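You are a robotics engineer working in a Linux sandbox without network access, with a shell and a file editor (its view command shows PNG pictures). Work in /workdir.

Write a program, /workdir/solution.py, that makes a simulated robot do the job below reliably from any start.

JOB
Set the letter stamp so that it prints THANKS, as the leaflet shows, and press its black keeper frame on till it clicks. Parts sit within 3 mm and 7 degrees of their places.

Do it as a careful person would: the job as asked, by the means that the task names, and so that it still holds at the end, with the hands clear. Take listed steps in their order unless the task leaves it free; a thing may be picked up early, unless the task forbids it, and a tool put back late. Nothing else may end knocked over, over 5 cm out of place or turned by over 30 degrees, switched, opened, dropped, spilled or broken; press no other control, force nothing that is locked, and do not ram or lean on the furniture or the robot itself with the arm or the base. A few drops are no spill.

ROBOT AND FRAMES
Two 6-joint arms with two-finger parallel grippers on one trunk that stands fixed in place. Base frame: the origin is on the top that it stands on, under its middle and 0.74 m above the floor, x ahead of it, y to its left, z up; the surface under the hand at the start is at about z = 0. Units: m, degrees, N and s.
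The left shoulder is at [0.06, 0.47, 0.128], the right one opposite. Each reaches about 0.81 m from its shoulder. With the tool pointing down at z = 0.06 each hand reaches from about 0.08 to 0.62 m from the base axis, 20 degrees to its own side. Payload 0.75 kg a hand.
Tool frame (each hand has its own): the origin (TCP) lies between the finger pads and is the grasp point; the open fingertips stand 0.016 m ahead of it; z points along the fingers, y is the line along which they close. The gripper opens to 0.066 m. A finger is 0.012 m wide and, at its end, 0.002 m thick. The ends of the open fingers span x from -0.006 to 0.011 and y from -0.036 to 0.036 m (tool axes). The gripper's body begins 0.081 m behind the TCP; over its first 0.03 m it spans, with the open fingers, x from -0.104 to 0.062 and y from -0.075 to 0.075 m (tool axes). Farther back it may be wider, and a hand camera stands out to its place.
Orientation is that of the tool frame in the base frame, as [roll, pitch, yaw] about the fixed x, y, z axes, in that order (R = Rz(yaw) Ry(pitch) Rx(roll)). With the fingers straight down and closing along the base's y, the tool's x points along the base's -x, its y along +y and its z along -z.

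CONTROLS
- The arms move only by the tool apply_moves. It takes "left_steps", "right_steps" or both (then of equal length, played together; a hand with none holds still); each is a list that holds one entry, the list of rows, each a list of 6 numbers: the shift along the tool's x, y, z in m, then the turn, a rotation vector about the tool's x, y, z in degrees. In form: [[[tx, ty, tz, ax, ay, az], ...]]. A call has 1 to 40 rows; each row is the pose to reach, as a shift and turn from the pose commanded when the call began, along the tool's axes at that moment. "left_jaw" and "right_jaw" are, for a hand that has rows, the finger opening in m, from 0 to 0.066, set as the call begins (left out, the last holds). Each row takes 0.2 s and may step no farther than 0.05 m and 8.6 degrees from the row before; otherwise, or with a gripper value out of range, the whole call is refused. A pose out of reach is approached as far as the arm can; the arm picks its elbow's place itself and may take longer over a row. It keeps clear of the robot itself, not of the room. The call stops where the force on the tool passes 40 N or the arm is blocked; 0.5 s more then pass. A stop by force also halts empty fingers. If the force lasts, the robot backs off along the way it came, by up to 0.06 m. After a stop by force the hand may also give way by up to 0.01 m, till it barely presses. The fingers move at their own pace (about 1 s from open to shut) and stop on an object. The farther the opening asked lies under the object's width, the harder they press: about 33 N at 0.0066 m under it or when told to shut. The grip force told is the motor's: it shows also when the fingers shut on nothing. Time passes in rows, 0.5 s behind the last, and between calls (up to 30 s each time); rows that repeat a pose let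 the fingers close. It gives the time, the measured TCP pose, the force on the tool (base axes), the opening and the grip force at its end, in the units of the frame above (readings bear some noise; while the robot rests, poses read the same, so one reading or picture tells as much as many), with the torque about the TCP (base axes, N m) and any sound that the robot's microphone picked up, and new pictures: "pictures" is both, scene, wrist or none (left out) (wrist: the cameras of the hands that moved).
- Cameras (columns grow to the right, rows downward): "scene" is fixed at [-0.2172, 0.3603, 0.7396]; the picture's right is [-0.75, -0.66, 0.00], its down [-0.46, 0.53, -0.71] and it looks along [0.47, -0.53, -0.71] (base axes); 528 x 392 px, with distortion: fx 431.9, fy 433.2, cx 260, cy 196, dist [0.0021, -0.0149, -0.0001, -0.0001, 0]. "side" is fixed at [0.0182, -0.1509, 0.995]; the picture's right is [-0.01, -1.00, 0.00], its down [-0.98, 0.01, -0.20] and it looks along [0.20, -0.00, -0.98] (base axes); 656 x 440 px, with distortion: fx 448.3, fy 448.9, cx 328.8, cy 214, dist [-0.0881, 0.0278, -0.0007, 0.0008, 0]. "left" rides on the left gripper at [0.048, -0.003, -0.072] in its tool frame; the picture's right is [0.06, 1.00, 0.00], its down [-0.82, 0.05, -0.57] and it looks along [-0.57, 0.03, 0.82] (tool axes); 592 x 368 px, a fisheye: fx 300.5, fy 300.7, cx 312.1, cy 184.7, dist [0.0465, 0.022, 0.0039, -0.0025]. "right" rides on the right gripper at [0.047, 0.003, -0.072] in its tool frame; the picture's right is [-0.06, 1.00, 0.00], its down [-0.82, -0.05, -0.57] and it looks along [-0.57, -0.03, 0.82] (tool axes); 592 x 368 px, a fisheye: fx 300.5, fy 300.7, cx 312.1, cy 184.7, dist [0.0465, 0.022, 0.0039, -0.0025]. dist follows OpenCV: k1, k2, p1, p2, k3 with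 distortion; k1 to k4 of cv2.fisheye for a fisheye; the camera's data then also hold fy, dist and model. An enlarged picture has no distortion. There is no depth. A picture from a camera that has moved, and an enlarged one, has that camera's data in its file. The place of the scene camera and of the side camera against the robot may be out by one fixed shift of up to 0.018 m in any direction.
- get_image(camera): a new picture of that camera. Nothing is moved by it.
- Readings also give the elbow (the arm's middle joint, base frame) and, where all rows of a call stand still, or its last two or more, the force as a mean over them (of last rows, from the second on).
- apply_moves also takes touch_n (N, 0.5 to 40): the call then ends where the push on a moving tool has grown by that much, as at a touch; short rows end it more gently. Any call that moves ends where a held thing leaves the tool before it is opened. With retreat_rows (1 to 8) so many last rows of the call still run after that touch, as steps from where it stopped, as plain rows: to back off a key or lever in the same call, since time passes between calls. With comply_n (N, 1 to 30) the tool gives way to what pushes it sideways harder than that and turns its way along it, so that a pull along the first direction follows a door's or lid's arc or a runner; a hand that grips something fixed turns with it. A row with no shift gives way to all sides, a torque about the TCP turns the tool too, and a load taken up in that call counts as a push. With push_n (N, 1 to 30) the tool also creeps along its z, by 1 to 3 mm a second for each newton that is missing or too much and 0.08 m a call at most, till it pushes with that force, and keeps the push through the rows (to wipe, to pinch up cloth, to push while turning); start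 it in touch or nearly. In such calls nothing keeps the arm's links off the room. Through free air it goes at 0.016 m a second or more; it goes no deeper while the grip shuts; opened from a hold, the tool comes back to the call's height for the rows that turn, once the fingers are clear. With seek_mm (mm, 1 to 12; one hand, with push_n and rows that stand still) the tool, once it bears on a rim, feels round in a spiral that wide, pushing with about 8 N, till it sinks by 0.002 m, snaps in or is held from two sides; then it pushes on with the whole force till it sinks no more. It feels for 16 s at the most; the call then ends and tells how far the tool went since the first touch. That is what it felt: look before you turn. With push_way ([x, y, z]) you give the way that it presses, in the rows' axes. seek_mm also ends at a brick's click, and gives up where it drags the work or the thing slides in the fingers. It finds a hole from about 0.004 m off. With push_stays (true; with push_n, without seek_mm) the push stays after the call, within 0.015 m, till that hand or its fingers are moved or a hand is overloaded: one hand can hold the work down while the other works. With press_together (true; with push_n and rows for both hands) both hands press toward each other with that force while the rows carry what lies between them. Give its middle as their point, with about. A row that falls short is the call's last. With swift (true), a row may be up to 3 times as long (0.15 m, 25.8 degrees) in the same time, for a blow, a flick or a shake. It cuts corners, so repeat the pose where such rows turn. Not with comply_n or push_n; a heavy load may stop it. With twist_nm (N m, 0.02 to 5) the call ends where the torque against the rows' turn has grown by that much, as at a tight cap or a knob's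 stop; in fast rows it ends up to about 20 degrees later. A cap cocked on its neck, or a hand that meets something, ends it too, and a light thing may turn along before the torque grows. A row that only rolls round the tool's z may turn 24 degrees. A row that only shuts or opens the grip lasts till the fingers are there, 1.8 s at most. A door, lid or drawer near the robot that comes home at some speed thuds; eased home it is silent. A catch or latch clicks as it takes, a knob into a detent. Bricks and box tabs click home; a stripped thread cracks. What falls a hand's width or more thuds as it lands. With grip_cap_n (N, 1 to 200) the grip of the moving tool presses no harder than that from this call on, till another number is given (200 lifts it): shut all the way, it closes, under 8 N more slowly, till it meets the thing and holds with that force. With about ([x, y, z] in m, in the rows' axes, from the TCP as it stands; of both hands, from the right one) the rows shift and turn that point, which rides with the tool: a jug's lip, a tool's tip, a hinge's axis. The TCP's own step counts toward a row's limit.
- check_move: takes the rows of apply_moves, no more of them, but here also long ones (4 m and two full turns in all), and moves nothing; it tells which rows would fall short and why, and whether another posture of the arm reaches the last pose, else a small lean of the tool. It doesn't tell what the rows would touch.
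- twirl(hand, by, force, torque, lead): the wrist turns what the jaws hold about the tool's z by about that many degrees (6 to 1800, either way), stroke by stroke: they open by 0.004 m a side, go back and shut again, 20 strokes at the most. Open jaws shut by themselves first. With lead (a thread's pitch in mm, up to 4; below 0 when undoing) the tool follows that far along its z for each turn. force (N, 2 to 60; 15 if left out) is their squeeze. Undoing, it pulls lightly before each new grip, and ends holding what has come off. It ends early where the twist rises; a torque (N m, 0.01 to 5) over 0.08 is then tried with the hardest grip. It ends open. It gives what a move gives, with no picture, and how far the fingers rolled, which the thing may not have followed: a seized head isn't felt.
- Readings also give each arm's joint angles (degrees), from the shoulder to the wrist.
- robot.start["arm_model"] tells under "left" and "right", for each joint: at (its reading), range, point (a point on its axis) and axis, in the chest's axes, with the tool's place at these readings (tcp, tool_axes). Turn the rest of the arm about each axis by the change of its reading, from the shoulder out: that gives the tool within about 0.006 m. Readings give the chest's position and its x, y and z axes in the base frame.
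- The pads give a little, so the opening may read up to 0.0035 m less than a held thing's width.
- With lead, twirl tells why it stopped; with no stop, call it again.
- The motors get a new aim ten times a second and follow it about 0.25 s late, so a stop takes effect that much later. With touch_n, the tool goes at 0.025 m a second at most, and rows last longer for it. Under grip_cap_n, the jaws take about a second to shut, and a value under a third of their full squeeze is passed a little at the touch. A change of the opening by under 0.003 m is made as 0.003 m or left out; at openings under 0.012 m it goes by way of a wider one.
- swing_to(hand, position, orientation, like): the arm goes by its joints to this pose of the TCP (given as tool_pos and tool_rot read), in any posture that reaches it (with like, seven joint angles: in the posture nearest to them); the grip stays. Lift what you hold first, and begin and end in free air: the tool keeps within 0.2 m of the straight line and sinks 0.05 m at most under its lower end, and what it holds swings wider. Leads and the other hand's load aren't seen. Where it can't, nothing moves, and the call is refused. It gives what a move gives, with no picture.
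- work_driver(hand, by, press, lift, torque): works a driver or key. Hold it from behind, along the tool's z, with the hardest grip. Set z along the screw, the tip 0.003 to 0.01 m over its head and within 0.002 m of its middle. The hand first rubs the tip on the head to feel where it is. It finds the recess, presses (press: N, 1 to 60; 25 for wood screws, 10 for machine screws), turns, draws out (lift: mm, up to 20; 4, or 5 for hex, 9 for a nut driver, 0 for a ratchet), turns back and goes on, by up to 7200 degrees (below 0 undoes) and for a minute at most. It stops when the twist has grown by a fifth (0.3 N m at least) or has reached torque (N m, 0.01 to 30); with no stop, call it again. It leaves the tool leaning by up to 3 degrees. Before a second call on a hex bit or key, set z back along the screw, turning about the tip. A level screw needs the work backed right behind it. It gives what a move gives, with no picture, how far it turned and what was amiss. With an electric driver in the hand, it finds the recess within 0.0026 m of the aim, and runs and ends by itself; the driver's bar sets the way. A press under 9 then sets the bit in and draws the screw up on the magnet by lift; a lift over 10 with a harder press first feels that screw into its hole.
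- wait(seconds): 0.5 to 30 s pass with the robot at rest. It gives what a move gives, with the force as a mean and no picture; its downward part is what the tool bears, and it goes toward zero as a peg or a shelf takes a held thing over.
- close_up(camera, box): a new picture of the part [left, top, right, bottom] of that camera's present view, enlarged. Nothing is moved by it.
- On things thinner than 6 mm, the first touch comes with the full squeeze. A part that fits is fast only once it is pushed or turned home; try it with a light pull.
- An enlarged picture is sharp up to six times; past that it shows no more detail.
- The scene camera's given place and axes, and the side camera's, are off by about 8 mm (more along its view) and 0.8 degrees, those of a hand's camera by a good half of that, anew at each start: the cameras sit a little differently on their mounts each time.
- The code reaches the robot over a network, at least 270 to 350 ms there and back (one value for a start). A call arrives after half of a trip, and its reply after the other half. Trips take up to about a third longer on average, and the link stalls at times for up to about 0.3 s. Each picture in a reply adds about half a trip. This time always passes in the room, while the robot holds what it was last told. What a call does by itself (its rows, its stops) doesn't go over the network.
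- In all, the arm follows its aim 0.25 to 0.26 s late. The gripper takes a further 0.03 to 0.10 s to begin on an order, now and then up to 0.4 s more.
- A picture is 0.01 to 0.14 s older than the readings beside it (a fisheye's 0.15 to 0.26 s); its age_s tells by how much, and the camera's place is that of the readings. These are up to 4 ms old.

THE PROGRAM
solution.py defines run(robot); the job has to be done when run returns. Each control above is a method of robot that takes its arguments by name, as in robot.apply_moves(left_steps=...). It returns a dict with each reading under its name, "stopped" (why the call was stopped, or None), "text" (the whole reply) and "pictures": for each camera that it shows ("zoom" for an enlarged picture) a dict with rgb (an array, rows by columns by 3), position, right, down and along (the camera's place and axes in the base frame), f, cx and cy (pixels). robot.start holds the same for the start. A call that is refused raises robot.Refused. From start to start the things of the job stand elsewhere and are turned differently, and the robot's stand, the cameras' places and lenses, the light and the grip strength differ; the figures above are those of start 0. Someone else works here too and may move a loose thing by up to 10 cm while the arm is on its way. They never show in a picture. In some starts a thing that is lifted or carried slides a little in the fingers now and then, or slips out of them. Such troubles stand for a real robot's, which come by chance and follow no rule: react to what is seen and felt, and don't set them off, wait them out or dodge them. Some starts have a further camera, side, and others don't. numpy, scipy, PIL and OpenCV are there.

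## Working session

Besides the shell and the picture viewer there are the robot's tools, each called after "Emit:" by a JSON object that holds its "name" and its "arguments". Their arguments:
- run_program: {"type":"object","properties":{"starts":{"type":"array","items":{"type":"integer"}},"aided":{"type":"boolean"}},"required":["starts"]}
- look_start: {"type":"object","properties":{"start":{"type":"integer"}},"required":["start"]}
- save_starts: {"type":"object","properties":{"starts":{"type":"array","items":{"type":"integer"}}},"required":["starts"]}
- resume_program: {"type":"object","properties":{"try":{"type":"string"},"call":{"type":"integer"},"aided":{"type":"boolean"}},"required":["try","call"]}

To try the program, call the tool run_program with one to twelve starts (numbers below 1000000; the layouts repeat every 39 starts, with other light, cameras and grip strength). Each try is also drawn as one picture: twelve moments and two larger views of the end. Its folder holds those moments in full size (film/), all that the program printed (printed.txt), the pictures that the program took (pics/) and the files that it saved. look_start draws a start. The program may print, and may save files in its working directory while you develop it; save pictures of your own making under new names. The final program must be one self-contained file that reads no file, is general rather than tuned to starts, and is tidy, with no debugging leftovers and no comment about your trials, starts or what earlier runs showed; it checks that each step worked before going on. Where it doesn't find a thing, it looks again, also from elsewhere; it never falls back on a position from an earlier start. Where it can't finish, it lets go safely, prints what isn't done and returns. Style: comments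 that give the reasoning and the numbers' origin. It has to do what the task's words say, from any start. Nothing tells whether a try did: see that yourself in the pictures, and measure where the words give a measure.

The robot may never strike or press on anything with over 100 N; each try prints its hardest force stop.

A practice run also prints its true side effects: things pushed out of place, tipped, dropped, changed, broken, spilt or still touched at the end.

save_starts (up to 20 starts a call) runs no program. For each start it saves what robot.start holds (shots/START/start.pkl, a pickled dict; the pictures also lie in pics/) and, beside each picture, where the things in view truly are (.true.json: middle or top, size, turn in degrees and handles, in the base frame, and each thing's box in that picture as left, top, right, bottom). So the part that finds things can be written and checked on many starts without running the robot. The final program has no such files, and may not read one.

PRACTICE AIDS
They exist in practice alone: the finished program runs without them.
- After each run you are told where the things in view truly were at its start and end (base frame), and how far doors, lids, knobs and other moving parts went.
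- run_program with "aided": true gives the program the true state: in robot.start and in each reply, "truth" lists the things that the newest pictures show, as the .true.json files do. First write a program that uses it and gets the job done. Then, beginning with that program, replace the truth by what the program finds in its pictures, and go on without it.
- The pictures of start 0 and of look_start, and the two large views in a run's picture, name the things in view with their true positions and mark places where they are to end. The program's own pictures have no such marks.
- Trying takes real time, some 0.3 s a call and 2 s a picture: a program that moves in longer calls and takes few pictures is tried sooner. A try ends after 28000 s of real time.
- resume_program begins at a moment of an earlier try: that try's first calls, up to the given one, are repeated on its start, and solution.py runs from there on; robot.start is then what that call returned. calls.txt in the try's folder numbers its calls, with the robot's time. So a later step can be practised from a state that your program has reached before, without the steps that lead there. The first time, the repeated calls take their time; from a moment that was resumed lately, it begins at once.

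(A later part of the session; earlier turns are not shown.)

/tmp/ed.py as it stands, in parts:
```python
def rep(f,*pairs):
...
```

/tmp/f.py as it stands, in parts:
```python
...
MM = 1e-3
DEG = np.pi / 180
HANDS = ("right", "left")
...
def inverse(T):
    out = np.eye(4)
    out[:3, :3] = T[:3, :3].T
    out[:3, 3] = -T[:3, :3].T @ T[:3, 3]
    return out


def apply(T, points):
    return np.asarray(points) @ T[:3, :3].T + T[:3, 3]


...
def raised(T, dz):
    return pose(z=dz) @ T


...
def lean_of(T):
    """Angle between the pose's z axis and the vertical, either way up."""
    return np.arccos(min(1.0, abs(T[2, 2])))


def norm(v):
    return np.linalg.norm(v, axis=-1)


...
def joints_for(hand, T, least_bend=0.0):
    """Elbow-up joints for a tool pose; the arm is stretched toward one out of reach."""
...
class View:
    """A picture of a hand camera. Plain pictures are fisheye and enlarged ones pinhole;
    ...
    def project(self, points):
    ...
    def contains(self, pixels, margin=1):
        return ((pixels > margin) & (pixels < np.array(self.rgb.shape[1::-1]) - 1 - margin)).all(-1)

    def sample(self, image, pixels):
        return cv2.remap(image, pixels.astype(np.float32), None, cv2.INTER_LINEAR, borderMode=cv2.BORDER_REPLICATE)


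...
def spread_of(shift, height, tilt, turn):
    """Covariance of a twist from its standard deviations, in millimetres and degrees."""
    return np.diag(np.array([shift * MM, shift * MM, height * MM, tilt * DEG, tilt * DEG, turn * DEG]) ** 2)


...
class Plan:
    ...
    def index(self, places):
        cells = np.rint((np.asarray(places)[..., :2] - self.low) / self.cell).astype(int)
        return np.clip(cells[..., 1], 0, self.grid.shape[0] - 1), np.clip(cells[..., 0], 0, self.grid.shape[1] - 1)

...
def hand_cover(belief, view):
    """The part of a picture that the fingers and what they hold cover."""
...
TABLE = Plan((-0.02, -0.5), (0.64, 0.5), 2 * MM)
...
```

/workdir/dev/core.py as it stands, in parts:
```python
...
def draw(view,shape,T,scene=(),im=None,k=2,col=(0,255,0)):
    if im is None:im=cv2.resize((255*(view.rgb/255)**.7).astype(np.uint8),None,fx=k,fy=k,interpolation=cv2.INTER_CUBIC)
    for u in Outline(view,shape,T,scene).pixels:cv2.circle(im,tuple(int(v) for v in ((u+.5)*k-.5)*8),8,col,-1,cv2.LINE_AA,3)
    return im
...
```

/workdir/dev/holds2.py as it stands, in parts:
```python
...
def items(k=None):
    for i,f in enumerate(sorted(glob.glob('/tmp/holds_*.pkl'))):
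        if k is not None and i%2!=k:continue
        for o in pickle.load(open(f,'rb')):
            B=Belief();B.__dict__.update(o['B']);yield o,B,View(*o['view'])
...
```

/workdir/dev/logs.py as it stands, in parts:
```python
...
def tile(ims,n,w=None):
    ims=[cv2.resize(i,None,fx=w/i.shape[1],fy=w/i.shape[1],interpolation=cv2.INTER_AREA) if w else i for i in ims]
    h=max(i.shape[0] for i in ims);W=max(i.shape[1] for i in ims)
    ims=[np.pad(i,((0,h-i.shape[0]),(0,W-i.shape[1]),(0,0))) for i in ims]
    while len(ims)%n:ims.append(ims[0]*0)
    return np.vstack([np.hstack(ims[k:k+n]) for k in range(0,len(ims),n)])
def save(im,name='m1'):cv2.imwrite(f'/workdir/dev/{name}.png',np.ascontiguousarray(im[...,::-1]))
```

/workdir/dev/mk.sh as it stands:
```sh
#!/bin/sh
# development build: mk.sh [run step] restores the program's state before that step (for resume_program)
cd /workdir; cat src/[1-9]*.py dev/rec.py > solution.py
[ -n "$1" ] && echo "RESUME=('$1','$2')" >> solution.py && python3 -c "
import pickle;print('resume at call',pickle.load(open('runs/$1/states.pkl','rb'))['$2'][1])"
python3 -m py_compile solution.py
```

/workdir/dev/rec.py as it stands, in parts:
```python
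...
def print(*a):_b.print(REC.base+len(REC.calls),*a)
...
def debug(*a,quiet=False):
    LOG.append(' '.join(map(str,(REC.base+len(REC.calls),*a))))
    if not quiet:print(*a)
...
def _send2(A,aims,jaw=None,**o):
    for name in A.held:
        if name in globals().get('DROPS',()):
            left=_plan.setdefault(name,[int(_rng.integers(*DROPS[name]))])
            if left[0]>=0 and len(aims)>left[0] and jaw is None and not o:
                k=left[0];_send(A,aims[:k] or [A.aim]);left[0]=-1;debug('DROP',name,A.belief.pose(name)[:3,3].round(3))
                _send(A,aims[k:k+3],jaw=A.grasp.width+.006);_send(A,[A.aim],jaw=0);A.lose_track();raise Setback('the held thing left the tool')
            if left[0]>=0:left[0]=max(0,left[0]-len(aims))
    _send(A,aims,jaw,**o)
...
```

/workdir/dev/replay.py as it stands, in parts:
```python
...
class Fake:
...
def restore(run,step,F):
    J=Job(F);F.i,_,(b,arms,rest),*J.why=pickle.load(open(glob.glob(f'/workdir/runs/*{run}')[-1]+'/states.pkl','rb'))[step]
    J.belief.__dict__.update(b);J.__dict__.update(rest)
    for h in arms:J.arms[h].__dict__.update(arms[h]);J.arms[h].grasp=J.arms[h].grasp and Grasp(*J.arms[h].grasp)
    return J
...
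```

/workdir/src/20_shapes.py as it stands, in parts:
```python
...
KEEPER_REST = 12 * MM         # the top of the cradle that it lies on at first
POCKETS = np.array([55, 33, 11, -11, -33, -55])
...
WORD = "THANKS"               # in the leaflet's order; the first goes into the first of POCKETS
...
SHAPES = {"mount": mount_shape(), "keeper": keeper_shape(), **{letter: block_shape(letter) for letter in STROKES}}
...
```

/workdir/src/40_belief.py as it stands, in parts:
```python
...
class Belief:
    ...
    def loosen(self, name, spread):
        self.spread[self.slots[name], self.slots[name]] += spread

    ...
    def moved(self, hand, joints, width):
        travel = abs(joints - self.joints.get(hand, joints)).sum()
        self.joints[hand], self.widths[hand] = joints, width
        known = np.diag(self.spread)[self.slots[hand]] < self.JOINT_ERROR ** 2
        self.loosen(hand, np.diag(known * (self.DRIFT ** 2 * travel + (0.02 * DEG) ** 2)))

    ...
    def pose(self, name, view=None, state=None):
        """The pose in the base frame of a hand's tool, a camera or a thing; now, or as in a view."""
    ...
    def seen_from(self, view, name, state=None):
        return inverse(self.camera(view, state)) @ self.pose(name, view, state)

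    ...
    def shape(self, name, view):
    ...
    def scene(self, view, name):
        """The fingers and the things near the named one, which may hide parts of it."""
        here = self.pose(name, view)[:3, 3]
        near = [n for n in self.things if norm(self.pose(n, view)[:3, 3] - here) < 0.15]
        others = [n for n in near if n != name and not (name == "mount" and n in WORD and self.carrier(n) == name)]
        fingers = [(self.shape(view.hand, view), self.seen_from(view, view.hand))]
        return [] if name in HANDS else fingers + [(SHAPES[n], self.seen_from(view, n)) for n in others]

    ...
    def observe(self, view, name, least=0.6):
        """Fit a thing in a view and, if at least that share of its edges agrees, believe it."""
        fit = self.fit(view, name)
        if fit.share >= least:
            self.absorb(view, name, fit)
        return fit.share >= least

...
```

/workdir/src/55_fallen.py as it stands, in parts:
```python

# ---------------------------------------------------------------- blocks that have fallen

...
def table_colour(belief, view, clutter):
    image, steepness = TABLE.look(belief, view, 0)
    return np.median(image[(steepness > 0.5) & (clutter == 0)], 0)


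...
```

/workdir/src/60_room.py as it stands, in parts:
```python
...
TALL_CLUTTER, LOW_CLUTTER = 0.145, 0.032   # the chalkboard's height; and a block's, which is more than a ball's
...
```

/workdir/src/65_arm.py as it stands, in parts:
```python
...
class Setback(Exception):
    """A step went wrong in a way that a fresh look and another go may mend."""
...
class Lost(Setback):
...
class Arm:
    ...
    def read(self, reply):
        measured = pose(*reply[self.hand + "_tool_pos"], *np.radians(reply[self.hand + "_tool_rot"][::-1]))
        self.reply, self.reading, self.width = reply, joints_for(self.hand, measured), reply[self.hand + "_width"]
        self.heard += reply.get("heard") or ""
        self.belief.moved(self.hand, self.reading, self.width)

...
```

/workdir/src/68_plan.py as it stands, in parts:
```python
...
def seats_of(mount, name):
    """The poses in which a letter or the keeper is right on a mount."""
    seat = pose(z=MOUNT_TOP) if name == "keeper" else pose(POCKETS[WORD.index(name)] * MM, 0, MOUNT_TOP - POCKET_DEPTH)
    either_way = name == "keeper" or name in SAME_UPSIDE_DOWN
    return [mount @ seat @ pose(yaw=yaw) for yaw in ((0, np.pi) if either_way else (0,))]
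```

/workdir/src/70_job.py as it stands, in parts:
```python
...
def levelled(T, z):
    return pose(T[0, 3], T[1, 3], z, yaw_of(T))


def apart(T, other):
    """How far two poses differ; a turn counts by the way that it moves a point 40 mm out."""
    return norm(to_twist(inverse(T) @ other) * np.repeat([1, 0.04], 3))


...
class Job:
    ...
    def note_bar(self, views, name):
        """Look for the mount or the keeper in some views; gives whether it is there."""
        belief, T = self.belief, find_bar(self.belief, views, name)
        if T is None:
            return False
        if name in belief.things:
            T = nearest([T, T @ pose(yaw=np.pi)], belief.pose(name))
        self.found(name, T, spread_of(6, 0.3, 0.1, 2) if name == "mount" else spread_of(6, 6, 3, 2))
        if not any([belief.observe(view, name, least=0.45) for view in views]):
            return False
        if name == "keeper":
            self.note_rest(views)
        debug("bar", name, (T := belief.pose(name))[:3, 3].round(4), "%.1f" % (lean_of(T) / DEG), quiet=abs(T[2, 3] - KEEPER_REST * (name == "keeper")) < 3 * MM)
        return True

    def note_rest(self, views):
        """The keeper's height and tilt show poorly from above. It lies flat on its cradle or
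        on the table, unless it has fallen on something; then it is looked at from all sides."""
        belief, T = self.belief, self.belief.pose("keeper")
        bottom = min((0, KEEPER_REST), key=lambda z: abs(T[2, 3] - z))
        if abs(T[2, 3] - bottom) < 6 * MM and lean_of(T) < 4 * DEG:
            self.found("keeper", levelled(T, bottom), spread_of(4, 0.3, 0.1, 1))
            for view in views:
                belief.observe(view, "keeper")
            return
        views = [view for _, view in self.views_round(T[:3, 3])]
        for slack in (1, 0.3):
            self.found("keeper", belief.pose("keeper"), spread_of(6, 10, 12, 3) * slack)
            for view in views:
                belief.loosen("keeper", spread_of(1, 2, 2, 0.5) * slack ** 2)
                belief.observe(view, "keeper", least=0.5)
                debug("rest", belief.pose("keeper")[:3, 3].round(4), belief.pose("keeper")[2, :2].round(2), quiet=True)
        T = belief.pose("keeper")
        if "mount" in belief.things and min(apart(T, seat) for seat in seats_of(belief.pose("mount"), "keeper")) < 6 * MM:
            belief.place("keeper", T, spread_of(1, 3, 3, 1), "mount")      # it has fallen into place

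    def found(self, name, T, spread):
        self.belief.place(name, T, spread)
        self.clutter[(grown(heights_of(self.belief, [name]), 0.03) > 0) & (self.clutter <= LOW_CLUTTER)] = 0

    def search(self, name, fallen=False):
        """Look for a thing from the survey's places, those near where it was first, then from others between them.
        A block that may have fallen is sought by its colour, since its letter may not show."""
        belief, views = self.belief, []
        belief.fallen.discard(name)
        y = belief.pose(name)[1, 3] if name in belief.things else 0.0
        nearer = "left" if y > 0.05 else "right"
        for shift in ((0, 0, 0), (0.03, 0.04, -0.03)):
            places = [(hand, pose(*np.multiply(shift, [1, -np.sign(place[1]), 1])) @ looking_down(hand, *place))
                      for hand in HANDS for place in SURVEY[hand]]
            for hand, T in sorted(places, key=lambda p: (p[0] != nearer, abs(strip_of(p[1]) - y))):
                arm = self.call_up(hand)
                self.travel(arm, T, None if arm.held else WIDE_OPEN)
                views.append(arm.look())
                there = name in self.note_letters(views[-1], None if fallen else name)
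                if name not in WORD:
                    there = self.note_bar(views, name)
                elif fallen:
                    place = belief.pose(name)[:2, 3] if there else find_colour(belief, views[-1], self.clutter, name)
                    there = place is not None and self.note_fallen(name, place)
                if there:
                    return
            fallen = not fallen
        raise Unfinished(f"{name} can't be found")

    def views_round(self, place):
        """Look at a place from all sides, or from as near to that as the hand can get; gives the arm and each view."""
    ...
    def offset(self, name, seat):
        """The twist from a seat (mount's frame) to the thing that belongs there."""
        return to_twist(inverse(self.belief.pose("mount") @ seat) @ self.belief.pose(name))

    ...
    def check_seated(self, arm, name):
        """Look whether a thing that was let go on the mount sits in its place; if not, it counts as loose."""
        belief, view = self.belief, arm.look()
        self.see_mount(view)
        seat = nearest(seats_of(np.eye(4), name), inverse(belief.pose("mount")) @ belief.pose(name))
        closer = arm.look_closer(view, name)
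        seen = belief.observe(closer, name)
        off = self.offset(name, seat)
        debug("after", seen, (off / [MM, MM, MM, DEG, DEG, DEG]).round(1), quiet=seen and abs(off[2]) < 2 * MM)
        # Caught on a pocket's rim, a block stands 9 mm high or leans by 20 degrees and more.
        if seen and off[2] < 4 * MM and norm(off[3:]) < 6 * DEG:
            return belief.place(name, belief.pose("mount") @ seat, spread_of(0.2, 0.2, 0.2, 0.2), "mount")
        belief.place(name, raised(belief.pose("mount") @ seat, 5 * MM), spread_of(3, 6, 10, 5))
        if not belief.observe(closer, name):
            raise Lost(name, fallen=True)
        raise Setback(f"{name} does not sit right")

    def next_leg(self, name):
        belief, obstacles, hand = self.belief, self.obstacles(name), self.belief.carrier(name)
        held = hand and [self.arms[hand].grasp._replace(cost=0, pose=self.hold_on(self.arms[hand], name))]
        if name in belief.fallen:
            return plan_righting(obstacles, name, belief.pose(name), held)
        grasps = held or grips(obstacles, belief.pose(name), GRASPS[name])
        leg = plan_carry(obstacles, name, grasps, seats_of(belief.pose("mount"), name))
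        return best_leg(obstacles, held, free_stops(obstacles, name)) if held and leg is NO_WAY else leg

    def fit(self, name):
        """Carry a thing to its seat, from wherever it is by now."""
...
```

View /workdir/dev/m2.png

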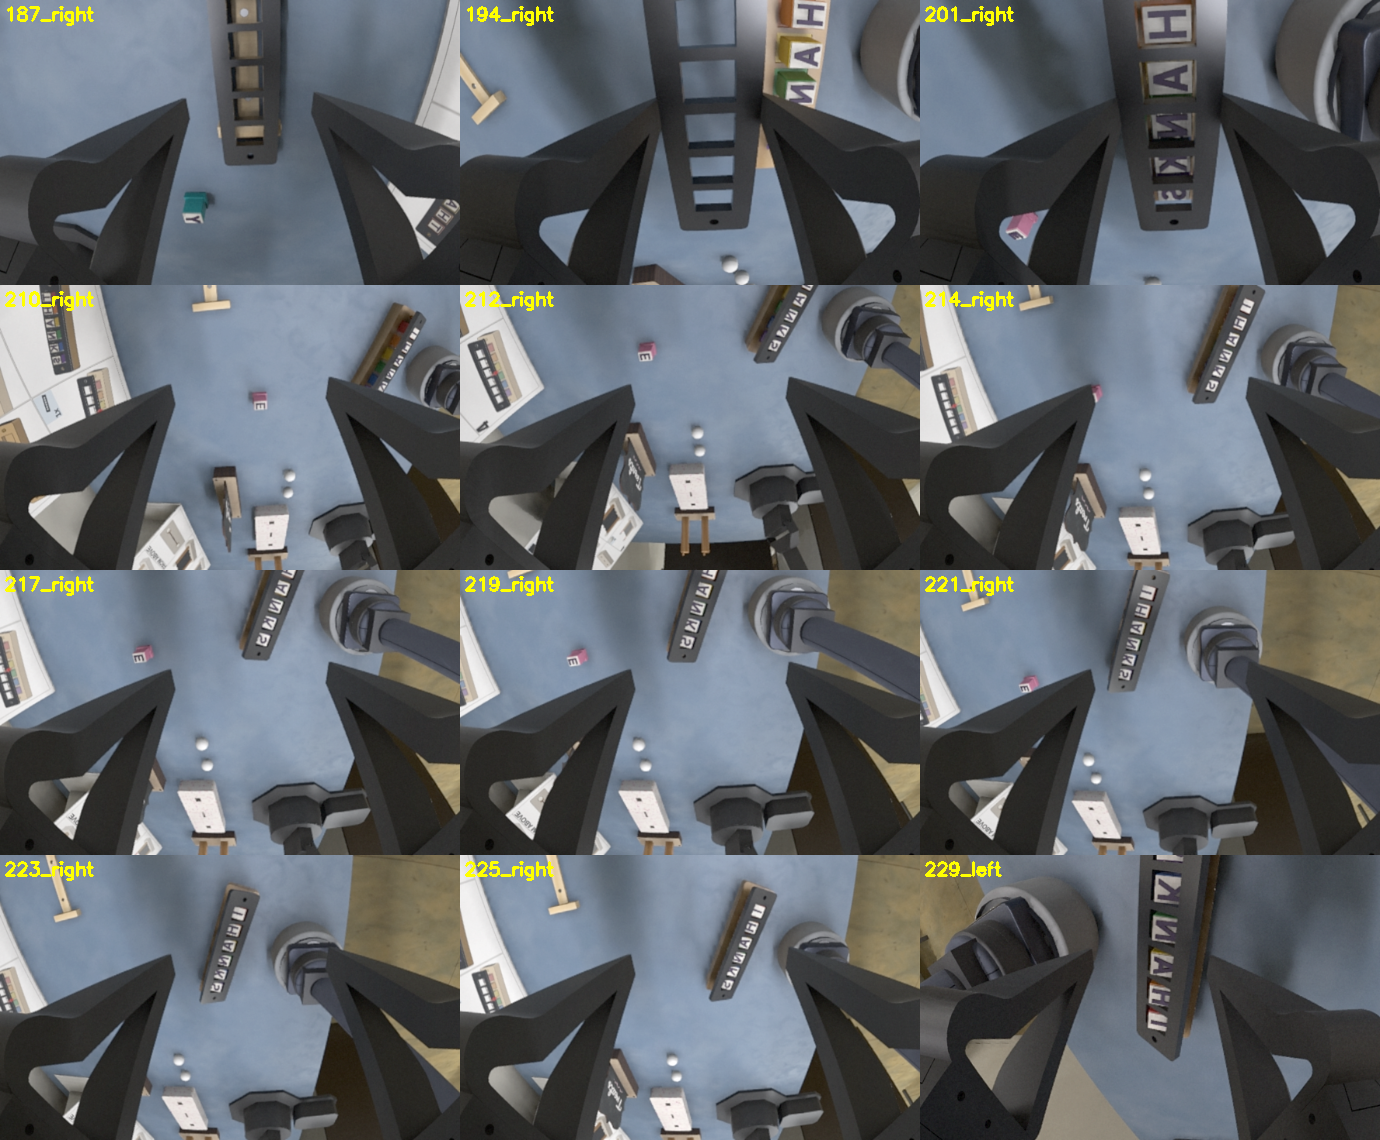

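View /workdir/dev/m1.png

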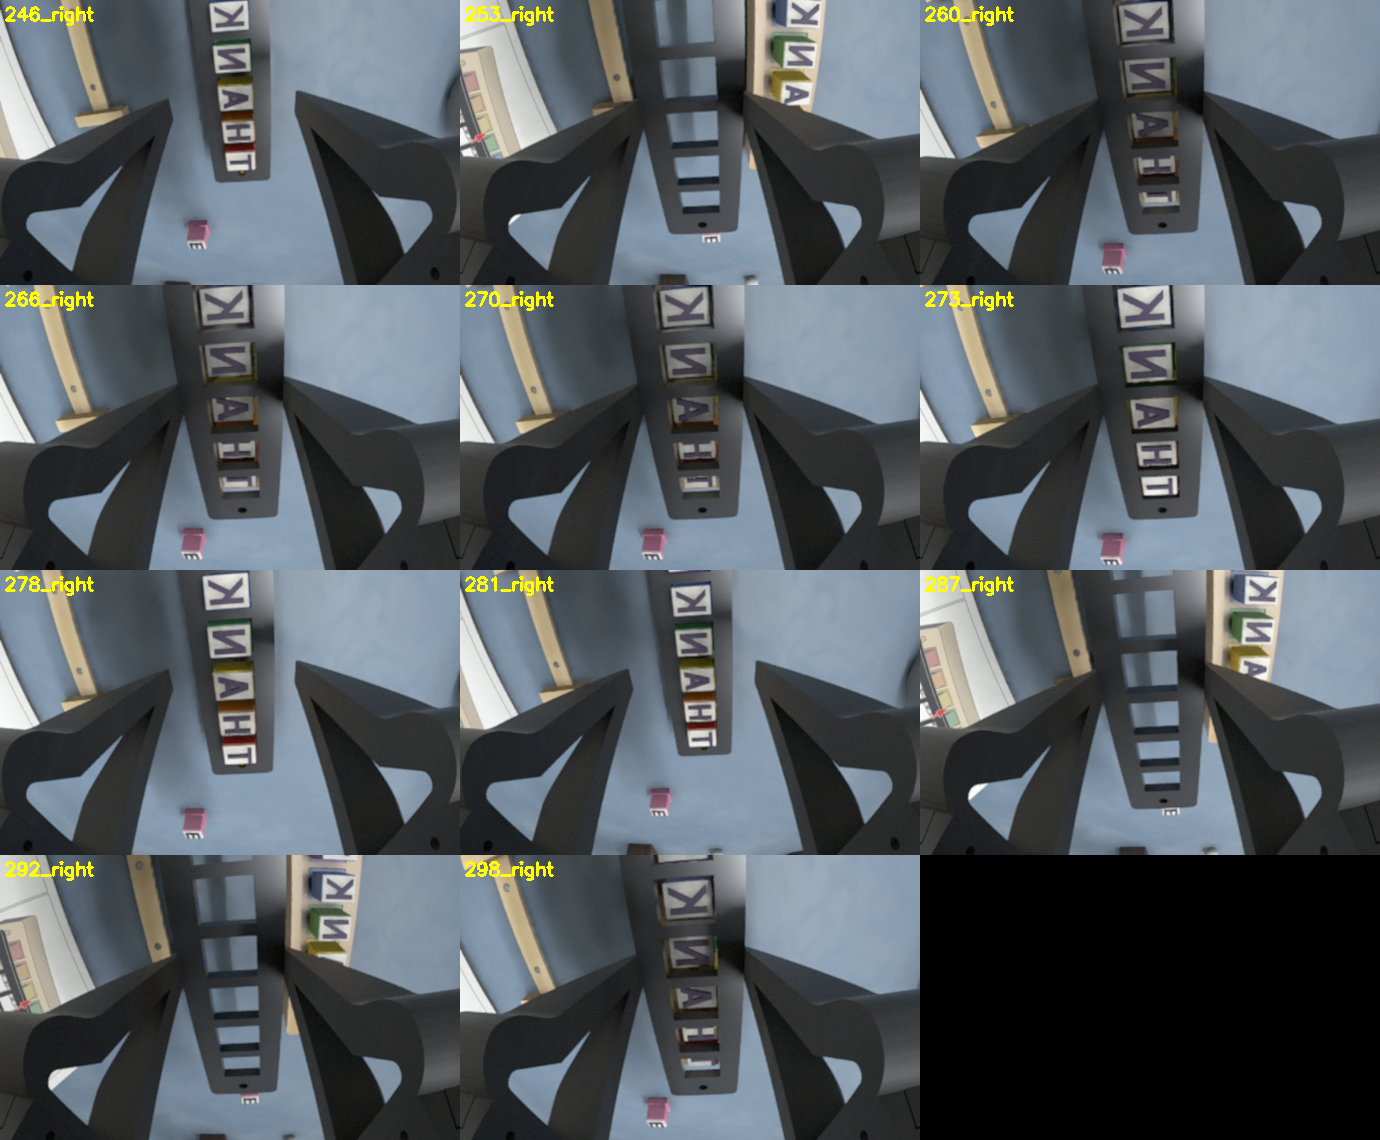

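```bash
cd /workdir; sh dev/mk.sh; python3 - <<'EOF'
import glob,re,numpy as np
A=[]
for run in sorted(glob.glob('runs/03[0-3]_*')+glob.glob('runs/042_*')):
    l=[l for l in open(run+'/log.txt') if ' after ' in l][-1]
    A.append(np.array(re.search(r'\[(.*)\]',l).group(1).split(),float))
print(np.percentile(A,[0,10,50,90,100],axis=0).round(1))
EOF
```

```text
[[-1.  -0.7  0.5 -1.2 -0.6 -0.3]
 [-0.5 -0.5  0.9 -0.6 -0.4 -0.2]
 [ 0.2 -0.   1.2 -0.1 -0.1  0.1]
 [ 0.6  0.5  1.6  0.4  0.3  0.3]
 [ 0.9  0.7  2.   0.6  0.6  0.6]]
```

Emit:
{"name": "run_program", "arguments": {"starts": [45499,41167]}}

```text
start 45499: the program ran to its end; ended at 584 s after 232 calls; force stops 0; side effects: none; picture: runs/044_start45499/film.png
truly, at the start (base frame, m): maple stamp mount middle [0.246, -0.033, 0.016], turned 89.0 degrees; red letter block middle [0.157, 0.229, 0.015], turned 177.0 degrees; orange letter block middle [0.107, -0.203, 0.015], turned -153.0 degrees; yellow letter block middle [0.187, -0.113, 0.015], turned -73.0 degrees; green letter block middle [0.267, -0.277, 0.015], turned 151.0 degrees; blue letter block middle [0.153, -0.37, 0.015], turned -139.0 degrees; purple letter block middle [0.238, 0.161, 0.015], turned -63.0 degrees; black keeper frame middle [0.355, -0.061, 0.015], turned -91.0 degrees; pink letter block middle [0.303, 0.14, 0.015], turned -90.0 degrees; teal letter block middle [0.303, -0.2, 0.015], turned -90.0 degrees; leaflet middle [0.53, -0.155, 0.133], turned -89.0 degrees; white ball finial middle [0.245, 0.322, 0.011], turned -90.0 degrees; treats chalkboard middle [0.375, 0.37, 0.072], turned -90.0 degrees; white ball finial middle [0.245, 0.38, 0.011], turned -90.0 degrees
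truly, at the end (base frame, m): maple stamp mount middle [0.245, -0.034, 0.016], turned 89.0 degrees; red letter block middle [0.246, 0.021, 0.031], turned 89.0 degrees; orange letter block middle [0.245, -0.001, 0.031], turned 89.0 degrees; yellow letter block middle [0.245, -0.023, 0.031], turned 89.0 degrees; green letter block middle [0.245, -0.045, 0.031], turned -91.0 degrees; blue letter block middle [0.245, -0.067, 0.031], turned 89.0 degrees; purple letter block middle [0.244, -0.089, 0.031], turned 89.0 degrees; black keeper frame middle [0.245, -0.034, 0.028], turned 89.0 degrees; treats chalkboard middle [0.375, 0.37, 0.072], turned -90.0 degrees; white ball finial middle [0.245, 0.38, 0.011], turned -90.0 degrees; white ball finial middle [0.245, 0.322, 0.011], turned -90.0 degrees; terrazzo sign foot middle [0.28, 0.54, 0.016], turned -90.0 degrees; teal letter block middle [0.303, -0.2, 0.015], turned -90.0 degrees; leaflet middle [0.53, -0.155, 0.133], turned -89.0 degrees; pink letter block middle [0.303, 0.14, 0.015], turned -90.0 degrees; grooved post middle [0.317, 0.725, 0.08], turned 0.0 degrees
115 nudged [-2.2  1.2  0.3  0.1  0.6 -0.2]
121 K right 5.5 
186 nudged [ 1.1 -0.5 17.  -0.  -0.7 -0.1]
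188 keeper: keeper did not go in
227 # apply_moves {'heard': 'snap'}
228 pressed right 0.004 25 [1.0, 2.9, 25.3]
230 The stamp is set and its keeper has clicked.

start 41167: the program ran to its end; ended at 464 s after 193 calls; force stops 0; side effects: none; picture: runs/044_start41167/film.png
truly, at the start (base frame, m): maple stamp mount middle [0.114, -0.026, 0.016], turned 69.0 degrees; red letter block middle [0.258, -0.238, 0.015], turned -133.0 degrees; orange letter block middle [0.328, -0.375, 0.015], turned 78.0 degrees; yellow letter block middle [0.209, -0.152, 0.015], turned 4.0 degrees; green letter block middle [0.311, -0.09, 0.015], turned 19.0 degrees; blue letter block middle [0.157, -0.253, 0.015], turned 71.0 degrees; purple letter block middle [0.251, -0.021, 0.015], turned -178.0 degrees; black keeper frame middle [0.36, -0.16, 0.015], turned -90.0 degrees; grooved post middle [0.317, 0.625, 0.08], turned 0.0 degrees; terrazzo sign foot middle [0.28, 0.44, 0.016], turned -90.0 degrees; leaflet middle [0.594, 0.53, 0.133], turned -90.0 degrees; treats chalkboard middle [0.375, 0.27, 0.072], turned -90.0 degrees; grooved post middle [0.253, 0.625, 0.08], turned 0.0 degrees; teal letter block middle [0.303, -0.3, 0.015], turned -90.0 degrees; white ball finial middle [0.245, 0.28, 0.011], turned -90.0 degrees; white ball finial middle [0.245, 0.222, 0.011], turned -90.0 degrees
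truly, at the end (base frame, m): maple stamp mount middle [0.113, -0.025, 0.016], turned 68.0 degrees; red letter block middle [0.133, 0.026, 0.031], turned 68.0 degrees; orange letter block middle [0.125, 0.005, 0.031], turned -112.0 degrees; yellow letter block middle [0.117, -0.015, 0.031], turned 68.0 degrees; green letter block middle [0.109, -0.035, 0.031], turned -112.0 degrees; blue letter block middle [0.101, -0.056, 0.031], turned 68.0 degrees; purple letter block middle [0.092, -0.077, 0.031], turned -112.0 degrees; black keeper frame middle [0.113, -0.025, 0.028], turned -111.0 degrees; treats chalkboard middle [0.375, 0.27, 0.072], turned -90.0 degrees; terrazzo sign foot middle [0.28, 0.44, 0.016], turned -90.0 degrees; teal letter block middle [0.303, -0.3, 0.015], turned -90.0 degrees; white ball finial middle [0.245, 0.28, 0.011], turned -90.0 degrees; white ball finial middle [0.245, 0.222, 0.011], turned -90.0 degrees; grooved post middle [0.317, 0.625, 0.08], turned 0.0 degrees; grooved post middle [0.253, 0.625, 0.08], turned 0.0 degrees; leaflet middle [0.594, 0.53, 0.133], turned -90.0 degrees
28 moved Y [ 0.306 -0.319] 0.97
42 hold 0.87 0 > 0.97
188 # apply_moves {'heard': 'snap'}
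189 pressed right 0.006 25 [-1.5, -7.9, 23.6]
191 The stamp is set and its keeper has clicked.
```

```bash
cd /workdir; python3 - <<'EOF'
import cv2,numpy as np
ims=[]
for n in('244','279','342'):
    im=cv2.imread('/workdir/runs/043_start45499/pics/%s_zoom.png'%n);im=(255*(im/255)**.7).astype(np.uint8);h,w=im.shape[:2]
    im=cv2.resize(im,None,fx=620/h,fy=620/h);w=im.shape[1];im=im[:,max(0,w//2-200):w//2+200]
    ims.append(cv2.putText(im.copy(),n,(4,20),0,.7,(0,255,255),2))
cv2.imwrite('/workdir/dev/m1.png',np.hstack(ims))
EOF
sed -n '/ keeper \(left\|right\) /,$p' runs/044_start45499/log.txt | grep "after\|seen\|down"; cat runs/043_start45499/pics/244_zoom.json | cut -c1-600
```

```text
211 seen [ 1.4 -0.5 12.6 -0.3 -1.6 -0. ]
212 down [ 1.  -0.4  9.9 -0.2 -1.4 -0. ]
216 after True [-0.4  0.4  1.1  0.3 -0.  -0.3]
{"position": [0.2375, -0.073, 0.1418], "right": [-0.999, 0.0423, -0.0184], "down": [0.0228, 0.8008, 0.5986], "along": [0.04, 0.5975, -0.8009], "f": 543.5, "cx": 348.6, "cy": 393.2, "age_s": 0.213}
```

View /workdir/dev/m1.png

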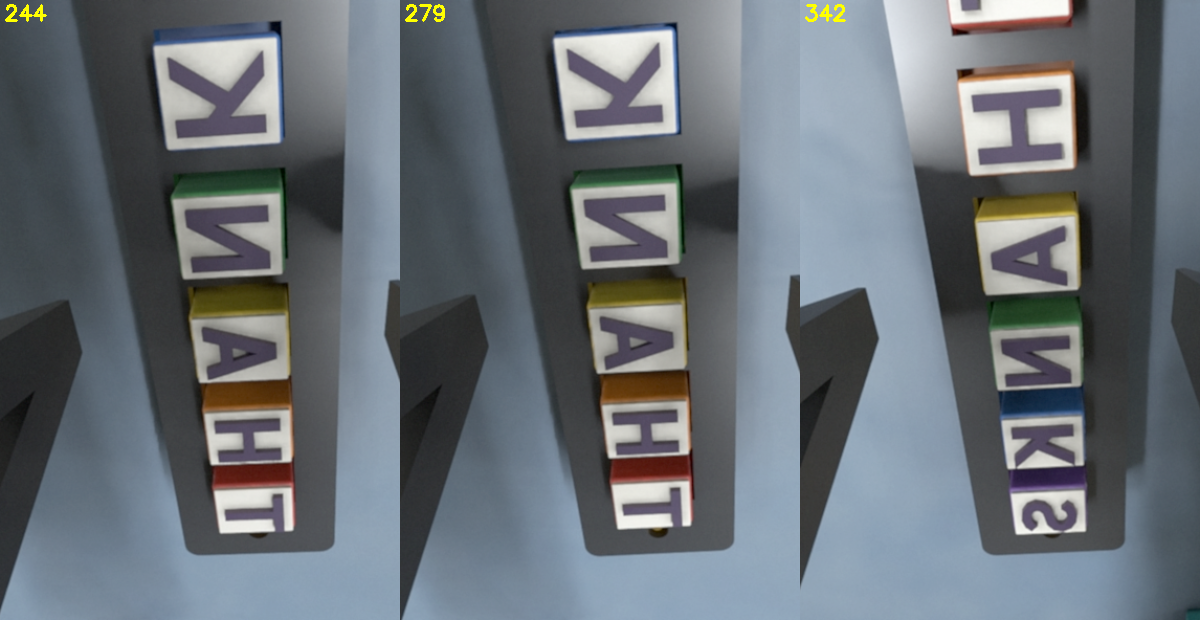

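```bash
cd /workdir; cat > /tmp/e3.py <<'EOF'
import sys; sys.path.insert(0,'/workdir/dev')
from ed import rep
s=open('/workdir/src/55_fallen.py').read()
s=s.replace('# ---------------------------------------------------------------- blocks that have fallen','# ---------------------------------------------------------------- things that have fallen')
s+='''

def greyness(belief, view, clutter):
    """1 where a picture shows the keeper's colour, -1 where it shows another, 0 where the hand is.
    Even under glare the keeper is 0.15 to 0.35 redder than the table in this measure, and hardly brighter."""
    red, green, blue = cv2.split(np.log(view.smooth + 5) - np.log(table_colour(belief, view, clutter) + 5))
    grey = (abs(red - blue - 0.26) < 0.13) & (abs(red + blue - 2 * green) < 0.15) & (green < 0.25)
    return np.where(grey, 1, -1).astype(np.float32) * (1 - hand_cover(belief, view))


def keeper_skin():
    """Points all over the keeper, from its middle, and the outward area that each stands for."""
    frame = [(x, y) for x in np.arange(-77, 78, 5.5) for y in (-18.4, -13.1)]
    frame += [(x, y) for x in (-80, -73, -67, *(POCKETS[1:] + 11), 67, 73, 80) for y in (-7.9, -2.6)]
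    skin = [(x, s * y, 3 * up, 0, 0, 29 * up) for x, y in frame for s in (-1, 1) for up in (-1, 1)]
    skin += [(x, 21 * s, 0, 0, 33 * s, 0) for x in np.arange(-77, 78, 5.5) for s in (-1, 1)]
    skin += [(83 * s, y, 0, 42 * s, 0, 0) for y in np.linspace(-14, 14, 5) for s in (-1, 1)]
    return np.array(skin)[:, :3] * MM, np.array(skin)[:, 3:] / (166 * 42 - 6 * 17 * 21)


def fit_keeper(belief, views, clutter, place):
    """The pose, within 0.12 m of a place, in which the keeper covers most of its colour and least of others,
    and how much more that is, as a share of its face."""
    points, areas = keeper_skin()
    greys, draws = [greyness(belief, view, clutter) for view in views], np.random.default_rng(0)

    def cover(tried, blur):
        turns, total = Rotation.from_euler("ZYX", tried[:, 3:]).as_matrix().transpose(0, 2, 1), 0
        spots = points @ turns + tried[:, None, :3]
        for view, grey in zip(views, greys):
            camera = belief.camera(view)
            rays = camera[:3, 3] - spots
            facing = np.maximum((areas @ turns * rays).sum(-1), 0) / norm(rays)
            pixels = view.project(apply(inverse(camera), spots))
            total += (view.sample(cv2.GaussianBlur(grey, (0, 0), blur), pixels) * view.contains(pixels) * facing).sum(1)
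        return total / len(views) - (clutter[TABLE.index(tried)] > LOW_CLUTTER) - (tried[:, 2] - spots[..., 2].min(1) > tried[:, 2] + 3 * MM)

    best = np.r_[place[:2], 0.028, 0, 0, 0] + draws.uniform(-1, 1, (6000, 6)) * [0.12, 0.12, 0.025, 90 * DEG, 10 * DEG, 75 * DEG]
    for keep, size in ((60, 1), (40, 0.7), (20, 0.5), (12, 0.35), (8, 0.25), (6, 0.15), (4, 0.1)):
        best = best[np.argsort(cover(best, 0.5 + 4 * size))[-keep:]]
        tried = best[:, None] + draws.standard_normal((keep, 1200 // keep, 6)) * size * [0.01, 0.01, 0.01, 7 * DEG, 5 * DEG, 20 * DEG]
        tried[:, 0] = best
        best = tried[np.arange(keep), cover(tried.reshape(-1, 6), 0.5 + 4 * size).reshape(keep, -1).argmax(1)]
    covers = cover(best, 0.5)
    return pose(*best[covers.argmax()]) @ pose(z=-3 * MM), covers.max()
'''
open('/workdir/src/55_fallen.py','w').write(s)
rep('70_job',('''        if name == "keeper":
            self.note_rest(views)''','''    def found(self'''),
'''        debug("bar", name, (T := belief.pose(name))[:3, 3].round(4), "%.1f" % (lean_of(T) / DEG), quiet=abs(T[2, 3] - KEEPER_REST * (name == "keeper")) < 3 * MM)
        return name == "mount" or self.keeper_lies_flat(views) or self.note_fallen_keeper()

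    def keeper_lies_flat(self, views):
        """The keeper's height and tilt show poorly from above, so if it seems to lie on its cradle or the table, it does."""
        belief, T = self.belief, self.belief.pose("keeper")
        bottom = min((0, KEEPER_REST), key=lambda z: abs(T[2, 3] - z))
        if abs(T[2, 3] - bottom) > 6 * MM or lean_of(T) > 4 * DEG:
            return False
        self.found("keeper", levelled(T, bottom), spread_of(4, 0.3, 0.1, 1))
        for view in views:
            belief.observe(view, "keeper")
        return True

    def note_fallen_keeper(self):
        """Find how the keeper lies near where it is believed to be; gives whether it is there."""
        belief, place = self.belief, self.belief.pose("keeper")[:2, 3]
        views = [view for _, view in self.views_round(place)]
        T, cover = fit_keeper(belief, views, self.clutter, place) if views else (None, 0)
        debug("grey", "%.2f" % cover, T[:3, 3].round(4), np.degrees(Rotation.from_matrix(T[:3, :3]).as_euler("ZYX")).round(1))
        if cover < 0.15:
            return False
        self.found("keeper", T @ pose(roll=np.pi * (T[2, 2] < 0), z=6 * MM * (T[2, 2] < 0)), spread_of(2, 3, 5, 2))
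        for view in views:
            belief.loosen("keeper", spread_of(0.3, 0.5, 0.5, 0.2))
            belief.observe(view, "keeper", least=0.4)
        T = belief.pose("keeper")
        debug("rest", T[:3, 3].round(4), np.degrees(Rotation.from_matrix(T[:3, :3]).as_euler("ZYX")).round(1))
        if not self.keeper_lies_flat(views) and "mount" in belief.things:
            if min(apart(T, seat) for seat in seats_of(belief.pose("mount"), "keeper")) < 6 * MM:
                belief.place("keeper", T, spread_of(1, 3, 3, 1), "mount")      # it has fallen into place
        return True

''',
'''        y = belief.pose(name)[1, 3] if''','''        if name == "keeper" and name in belief.things and self.note_fallen_keeper():
            return
        y = belief.pose(name)[1, 3] if''',
('''        seen = belief.observe(closer, name)
''','''    def next_leg'''),'''        for doubting in (False, True):
            if doubting:
                belief.place(name, raised(belief.pose("mount") @ seat, 5 * MM), spread_of(3, 6, 10, 5))
            seen = belief.observe(closer, name, least=0.45 if name == "keeper" else 0.6)      # its edges fade into its shadow
            off = self.offset(name, seat)
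            debug("after", seen, (off / [MM, MM, MM, DEG, DEG, DEG]).round(1), quiet=seen and abs(off[2]) < 2 * MM)
            # Caught on a pocket's rim, a block stands 9 mm high or leans by 20 degrees and more.
            if seen and off[2] < 4 * MM and norm(off[3:]) < 6 * DEG:
                return belief.place(name, belief.pose("mount") @ seat, spread_of(0.2, 0.2, 0.2, 0.2), "mount")
        raise Setback(f"{name} does not sit right") if seen and name in WORD else Lost(name, fallen=True)

''')
r=open('/workdir/dev/rec.py').read()
r=r.replace("left=_plan.setdefault(name,[int(_rng.integers(*DROPS[name]))])","left=_plan.setdefault(name,[int(_rng.integers(*DROPS[name][:2])),DROPS[name][2] if DROPS[name][2:] else 1])")
r=r.replace("left[0]=-1;debug","left[1]-=1;left[0]=int(_rng.integers(*DROPS[name][:2])) if left[1] else -1;debug")
open('/workdir/dev/rec.py','w').write(r)
EOF
python3 /tmp/e3.py; cat > dev/kf.py <<'EOF'
"""kf.py run step first last: fit the fallen keeper in the views between two calls"""
from replay import *
import core,sys,time
core.debug=lambda *a,**k:None
def views_of(F,a,b):
    V=[]
    for n,k,r in F.calls[a:b]:
        for h,p in r.get('pictures',{}).items():
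            if h in HANDS and h+'_steps' in k:
                V.append(View(h,p,joints_for(h,pose(*r[h+'_tool_pos'],*np.radians(r[h+'_tool_rot'][::-1]))),r[h+'_width']))
    return V
def eul(T):return T[:3,3].round(4)*1000,np.degrees(Rotation.from_matrix(T[:3,:3]).as_euler('ZYX')).round(1)
def kfit(run,step,a,b):
    F=Fake(run);J=restore(run,step,F);B=J.belief;V=views_of(F,a,b)[-6:];place=B.pose('keeper')[:2,3]
    for v in V:B.moved(v.hand,v.joints,v.width)
    t=time.time();T,c=fit_keeper(B,V,J.clutter,place);print(run,step,len(V),'cover %.2f'%c,*eul(T),'%.1fs'%(time.time()-t))
    J.found('keeper',T,spread_of(2,3,5,2));sh=[]
    for v in V:
        B.loosen('keeper',spread_of(.3,.5,.5,.2));sh.append(B.fit(v,'keeper').share);B.observe(v,'keeper',least=.4)
    print('   ',np.round(sh,2),*eul(B.pose('keeper')));ims=[]
    for v in V[::2]:
        k=3;S=B.seen_from(v,'keeper');im=draw(v,SHAPES['keeper'],inverse(B.camera(v))@T,B.scene(v,'keeper'),k=k,col=(255,0,0));draw(v,SHAPES['keeper'],S,B.scene(v,'keeper'),im,k=k)
        g=cv2.resize(np.dstack([(greyness(B,v,J.clutter)*127+128).astype(np.uint8)]*3),None,fx=k,fy=k)
        u=np.clip(v.project(S[:3,3])*k,270,np.array(im.shape[1::-1])-270).astype(int);ims+=[x[u[1]-270:u[1]+270,u[0]-270:u[0]+270] for x in(im,g)[:2 if v is V[0] else 1]]
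    return ims
if __name__=='__main__':
    a=sys.argv[1:];ims=[]
    while a:ims+=kfit(a[0],a[1],int(a[2]),int(a[3]));a=a[4:]
    save(tile(ims,4,370))
EOF
cd dev; python3 kf.py 034_start184 r268 268 285 034_start162 r250 250 267
```

```text
034_start184 r268 6 cover 0.15 [ 59.3  28.4  41.8] [ 66.6 -10.4 -81.6] 8.7s
    [ 0.29  0.24  0.28  0.34  0.38  0.36] [ 59.3  28.4  41.8] [ 66.6 -10.4 -81.6]
034_start162 r250 6 cover 0.49 [159.  -48.2  17.6] [-68.1   7.8  16.2] 8.1s
    [ 0.82  0.75  0.87  0.86  0.86  0.84] [158.  -49.2  21.6] [-69.7   2.   11.8]
```

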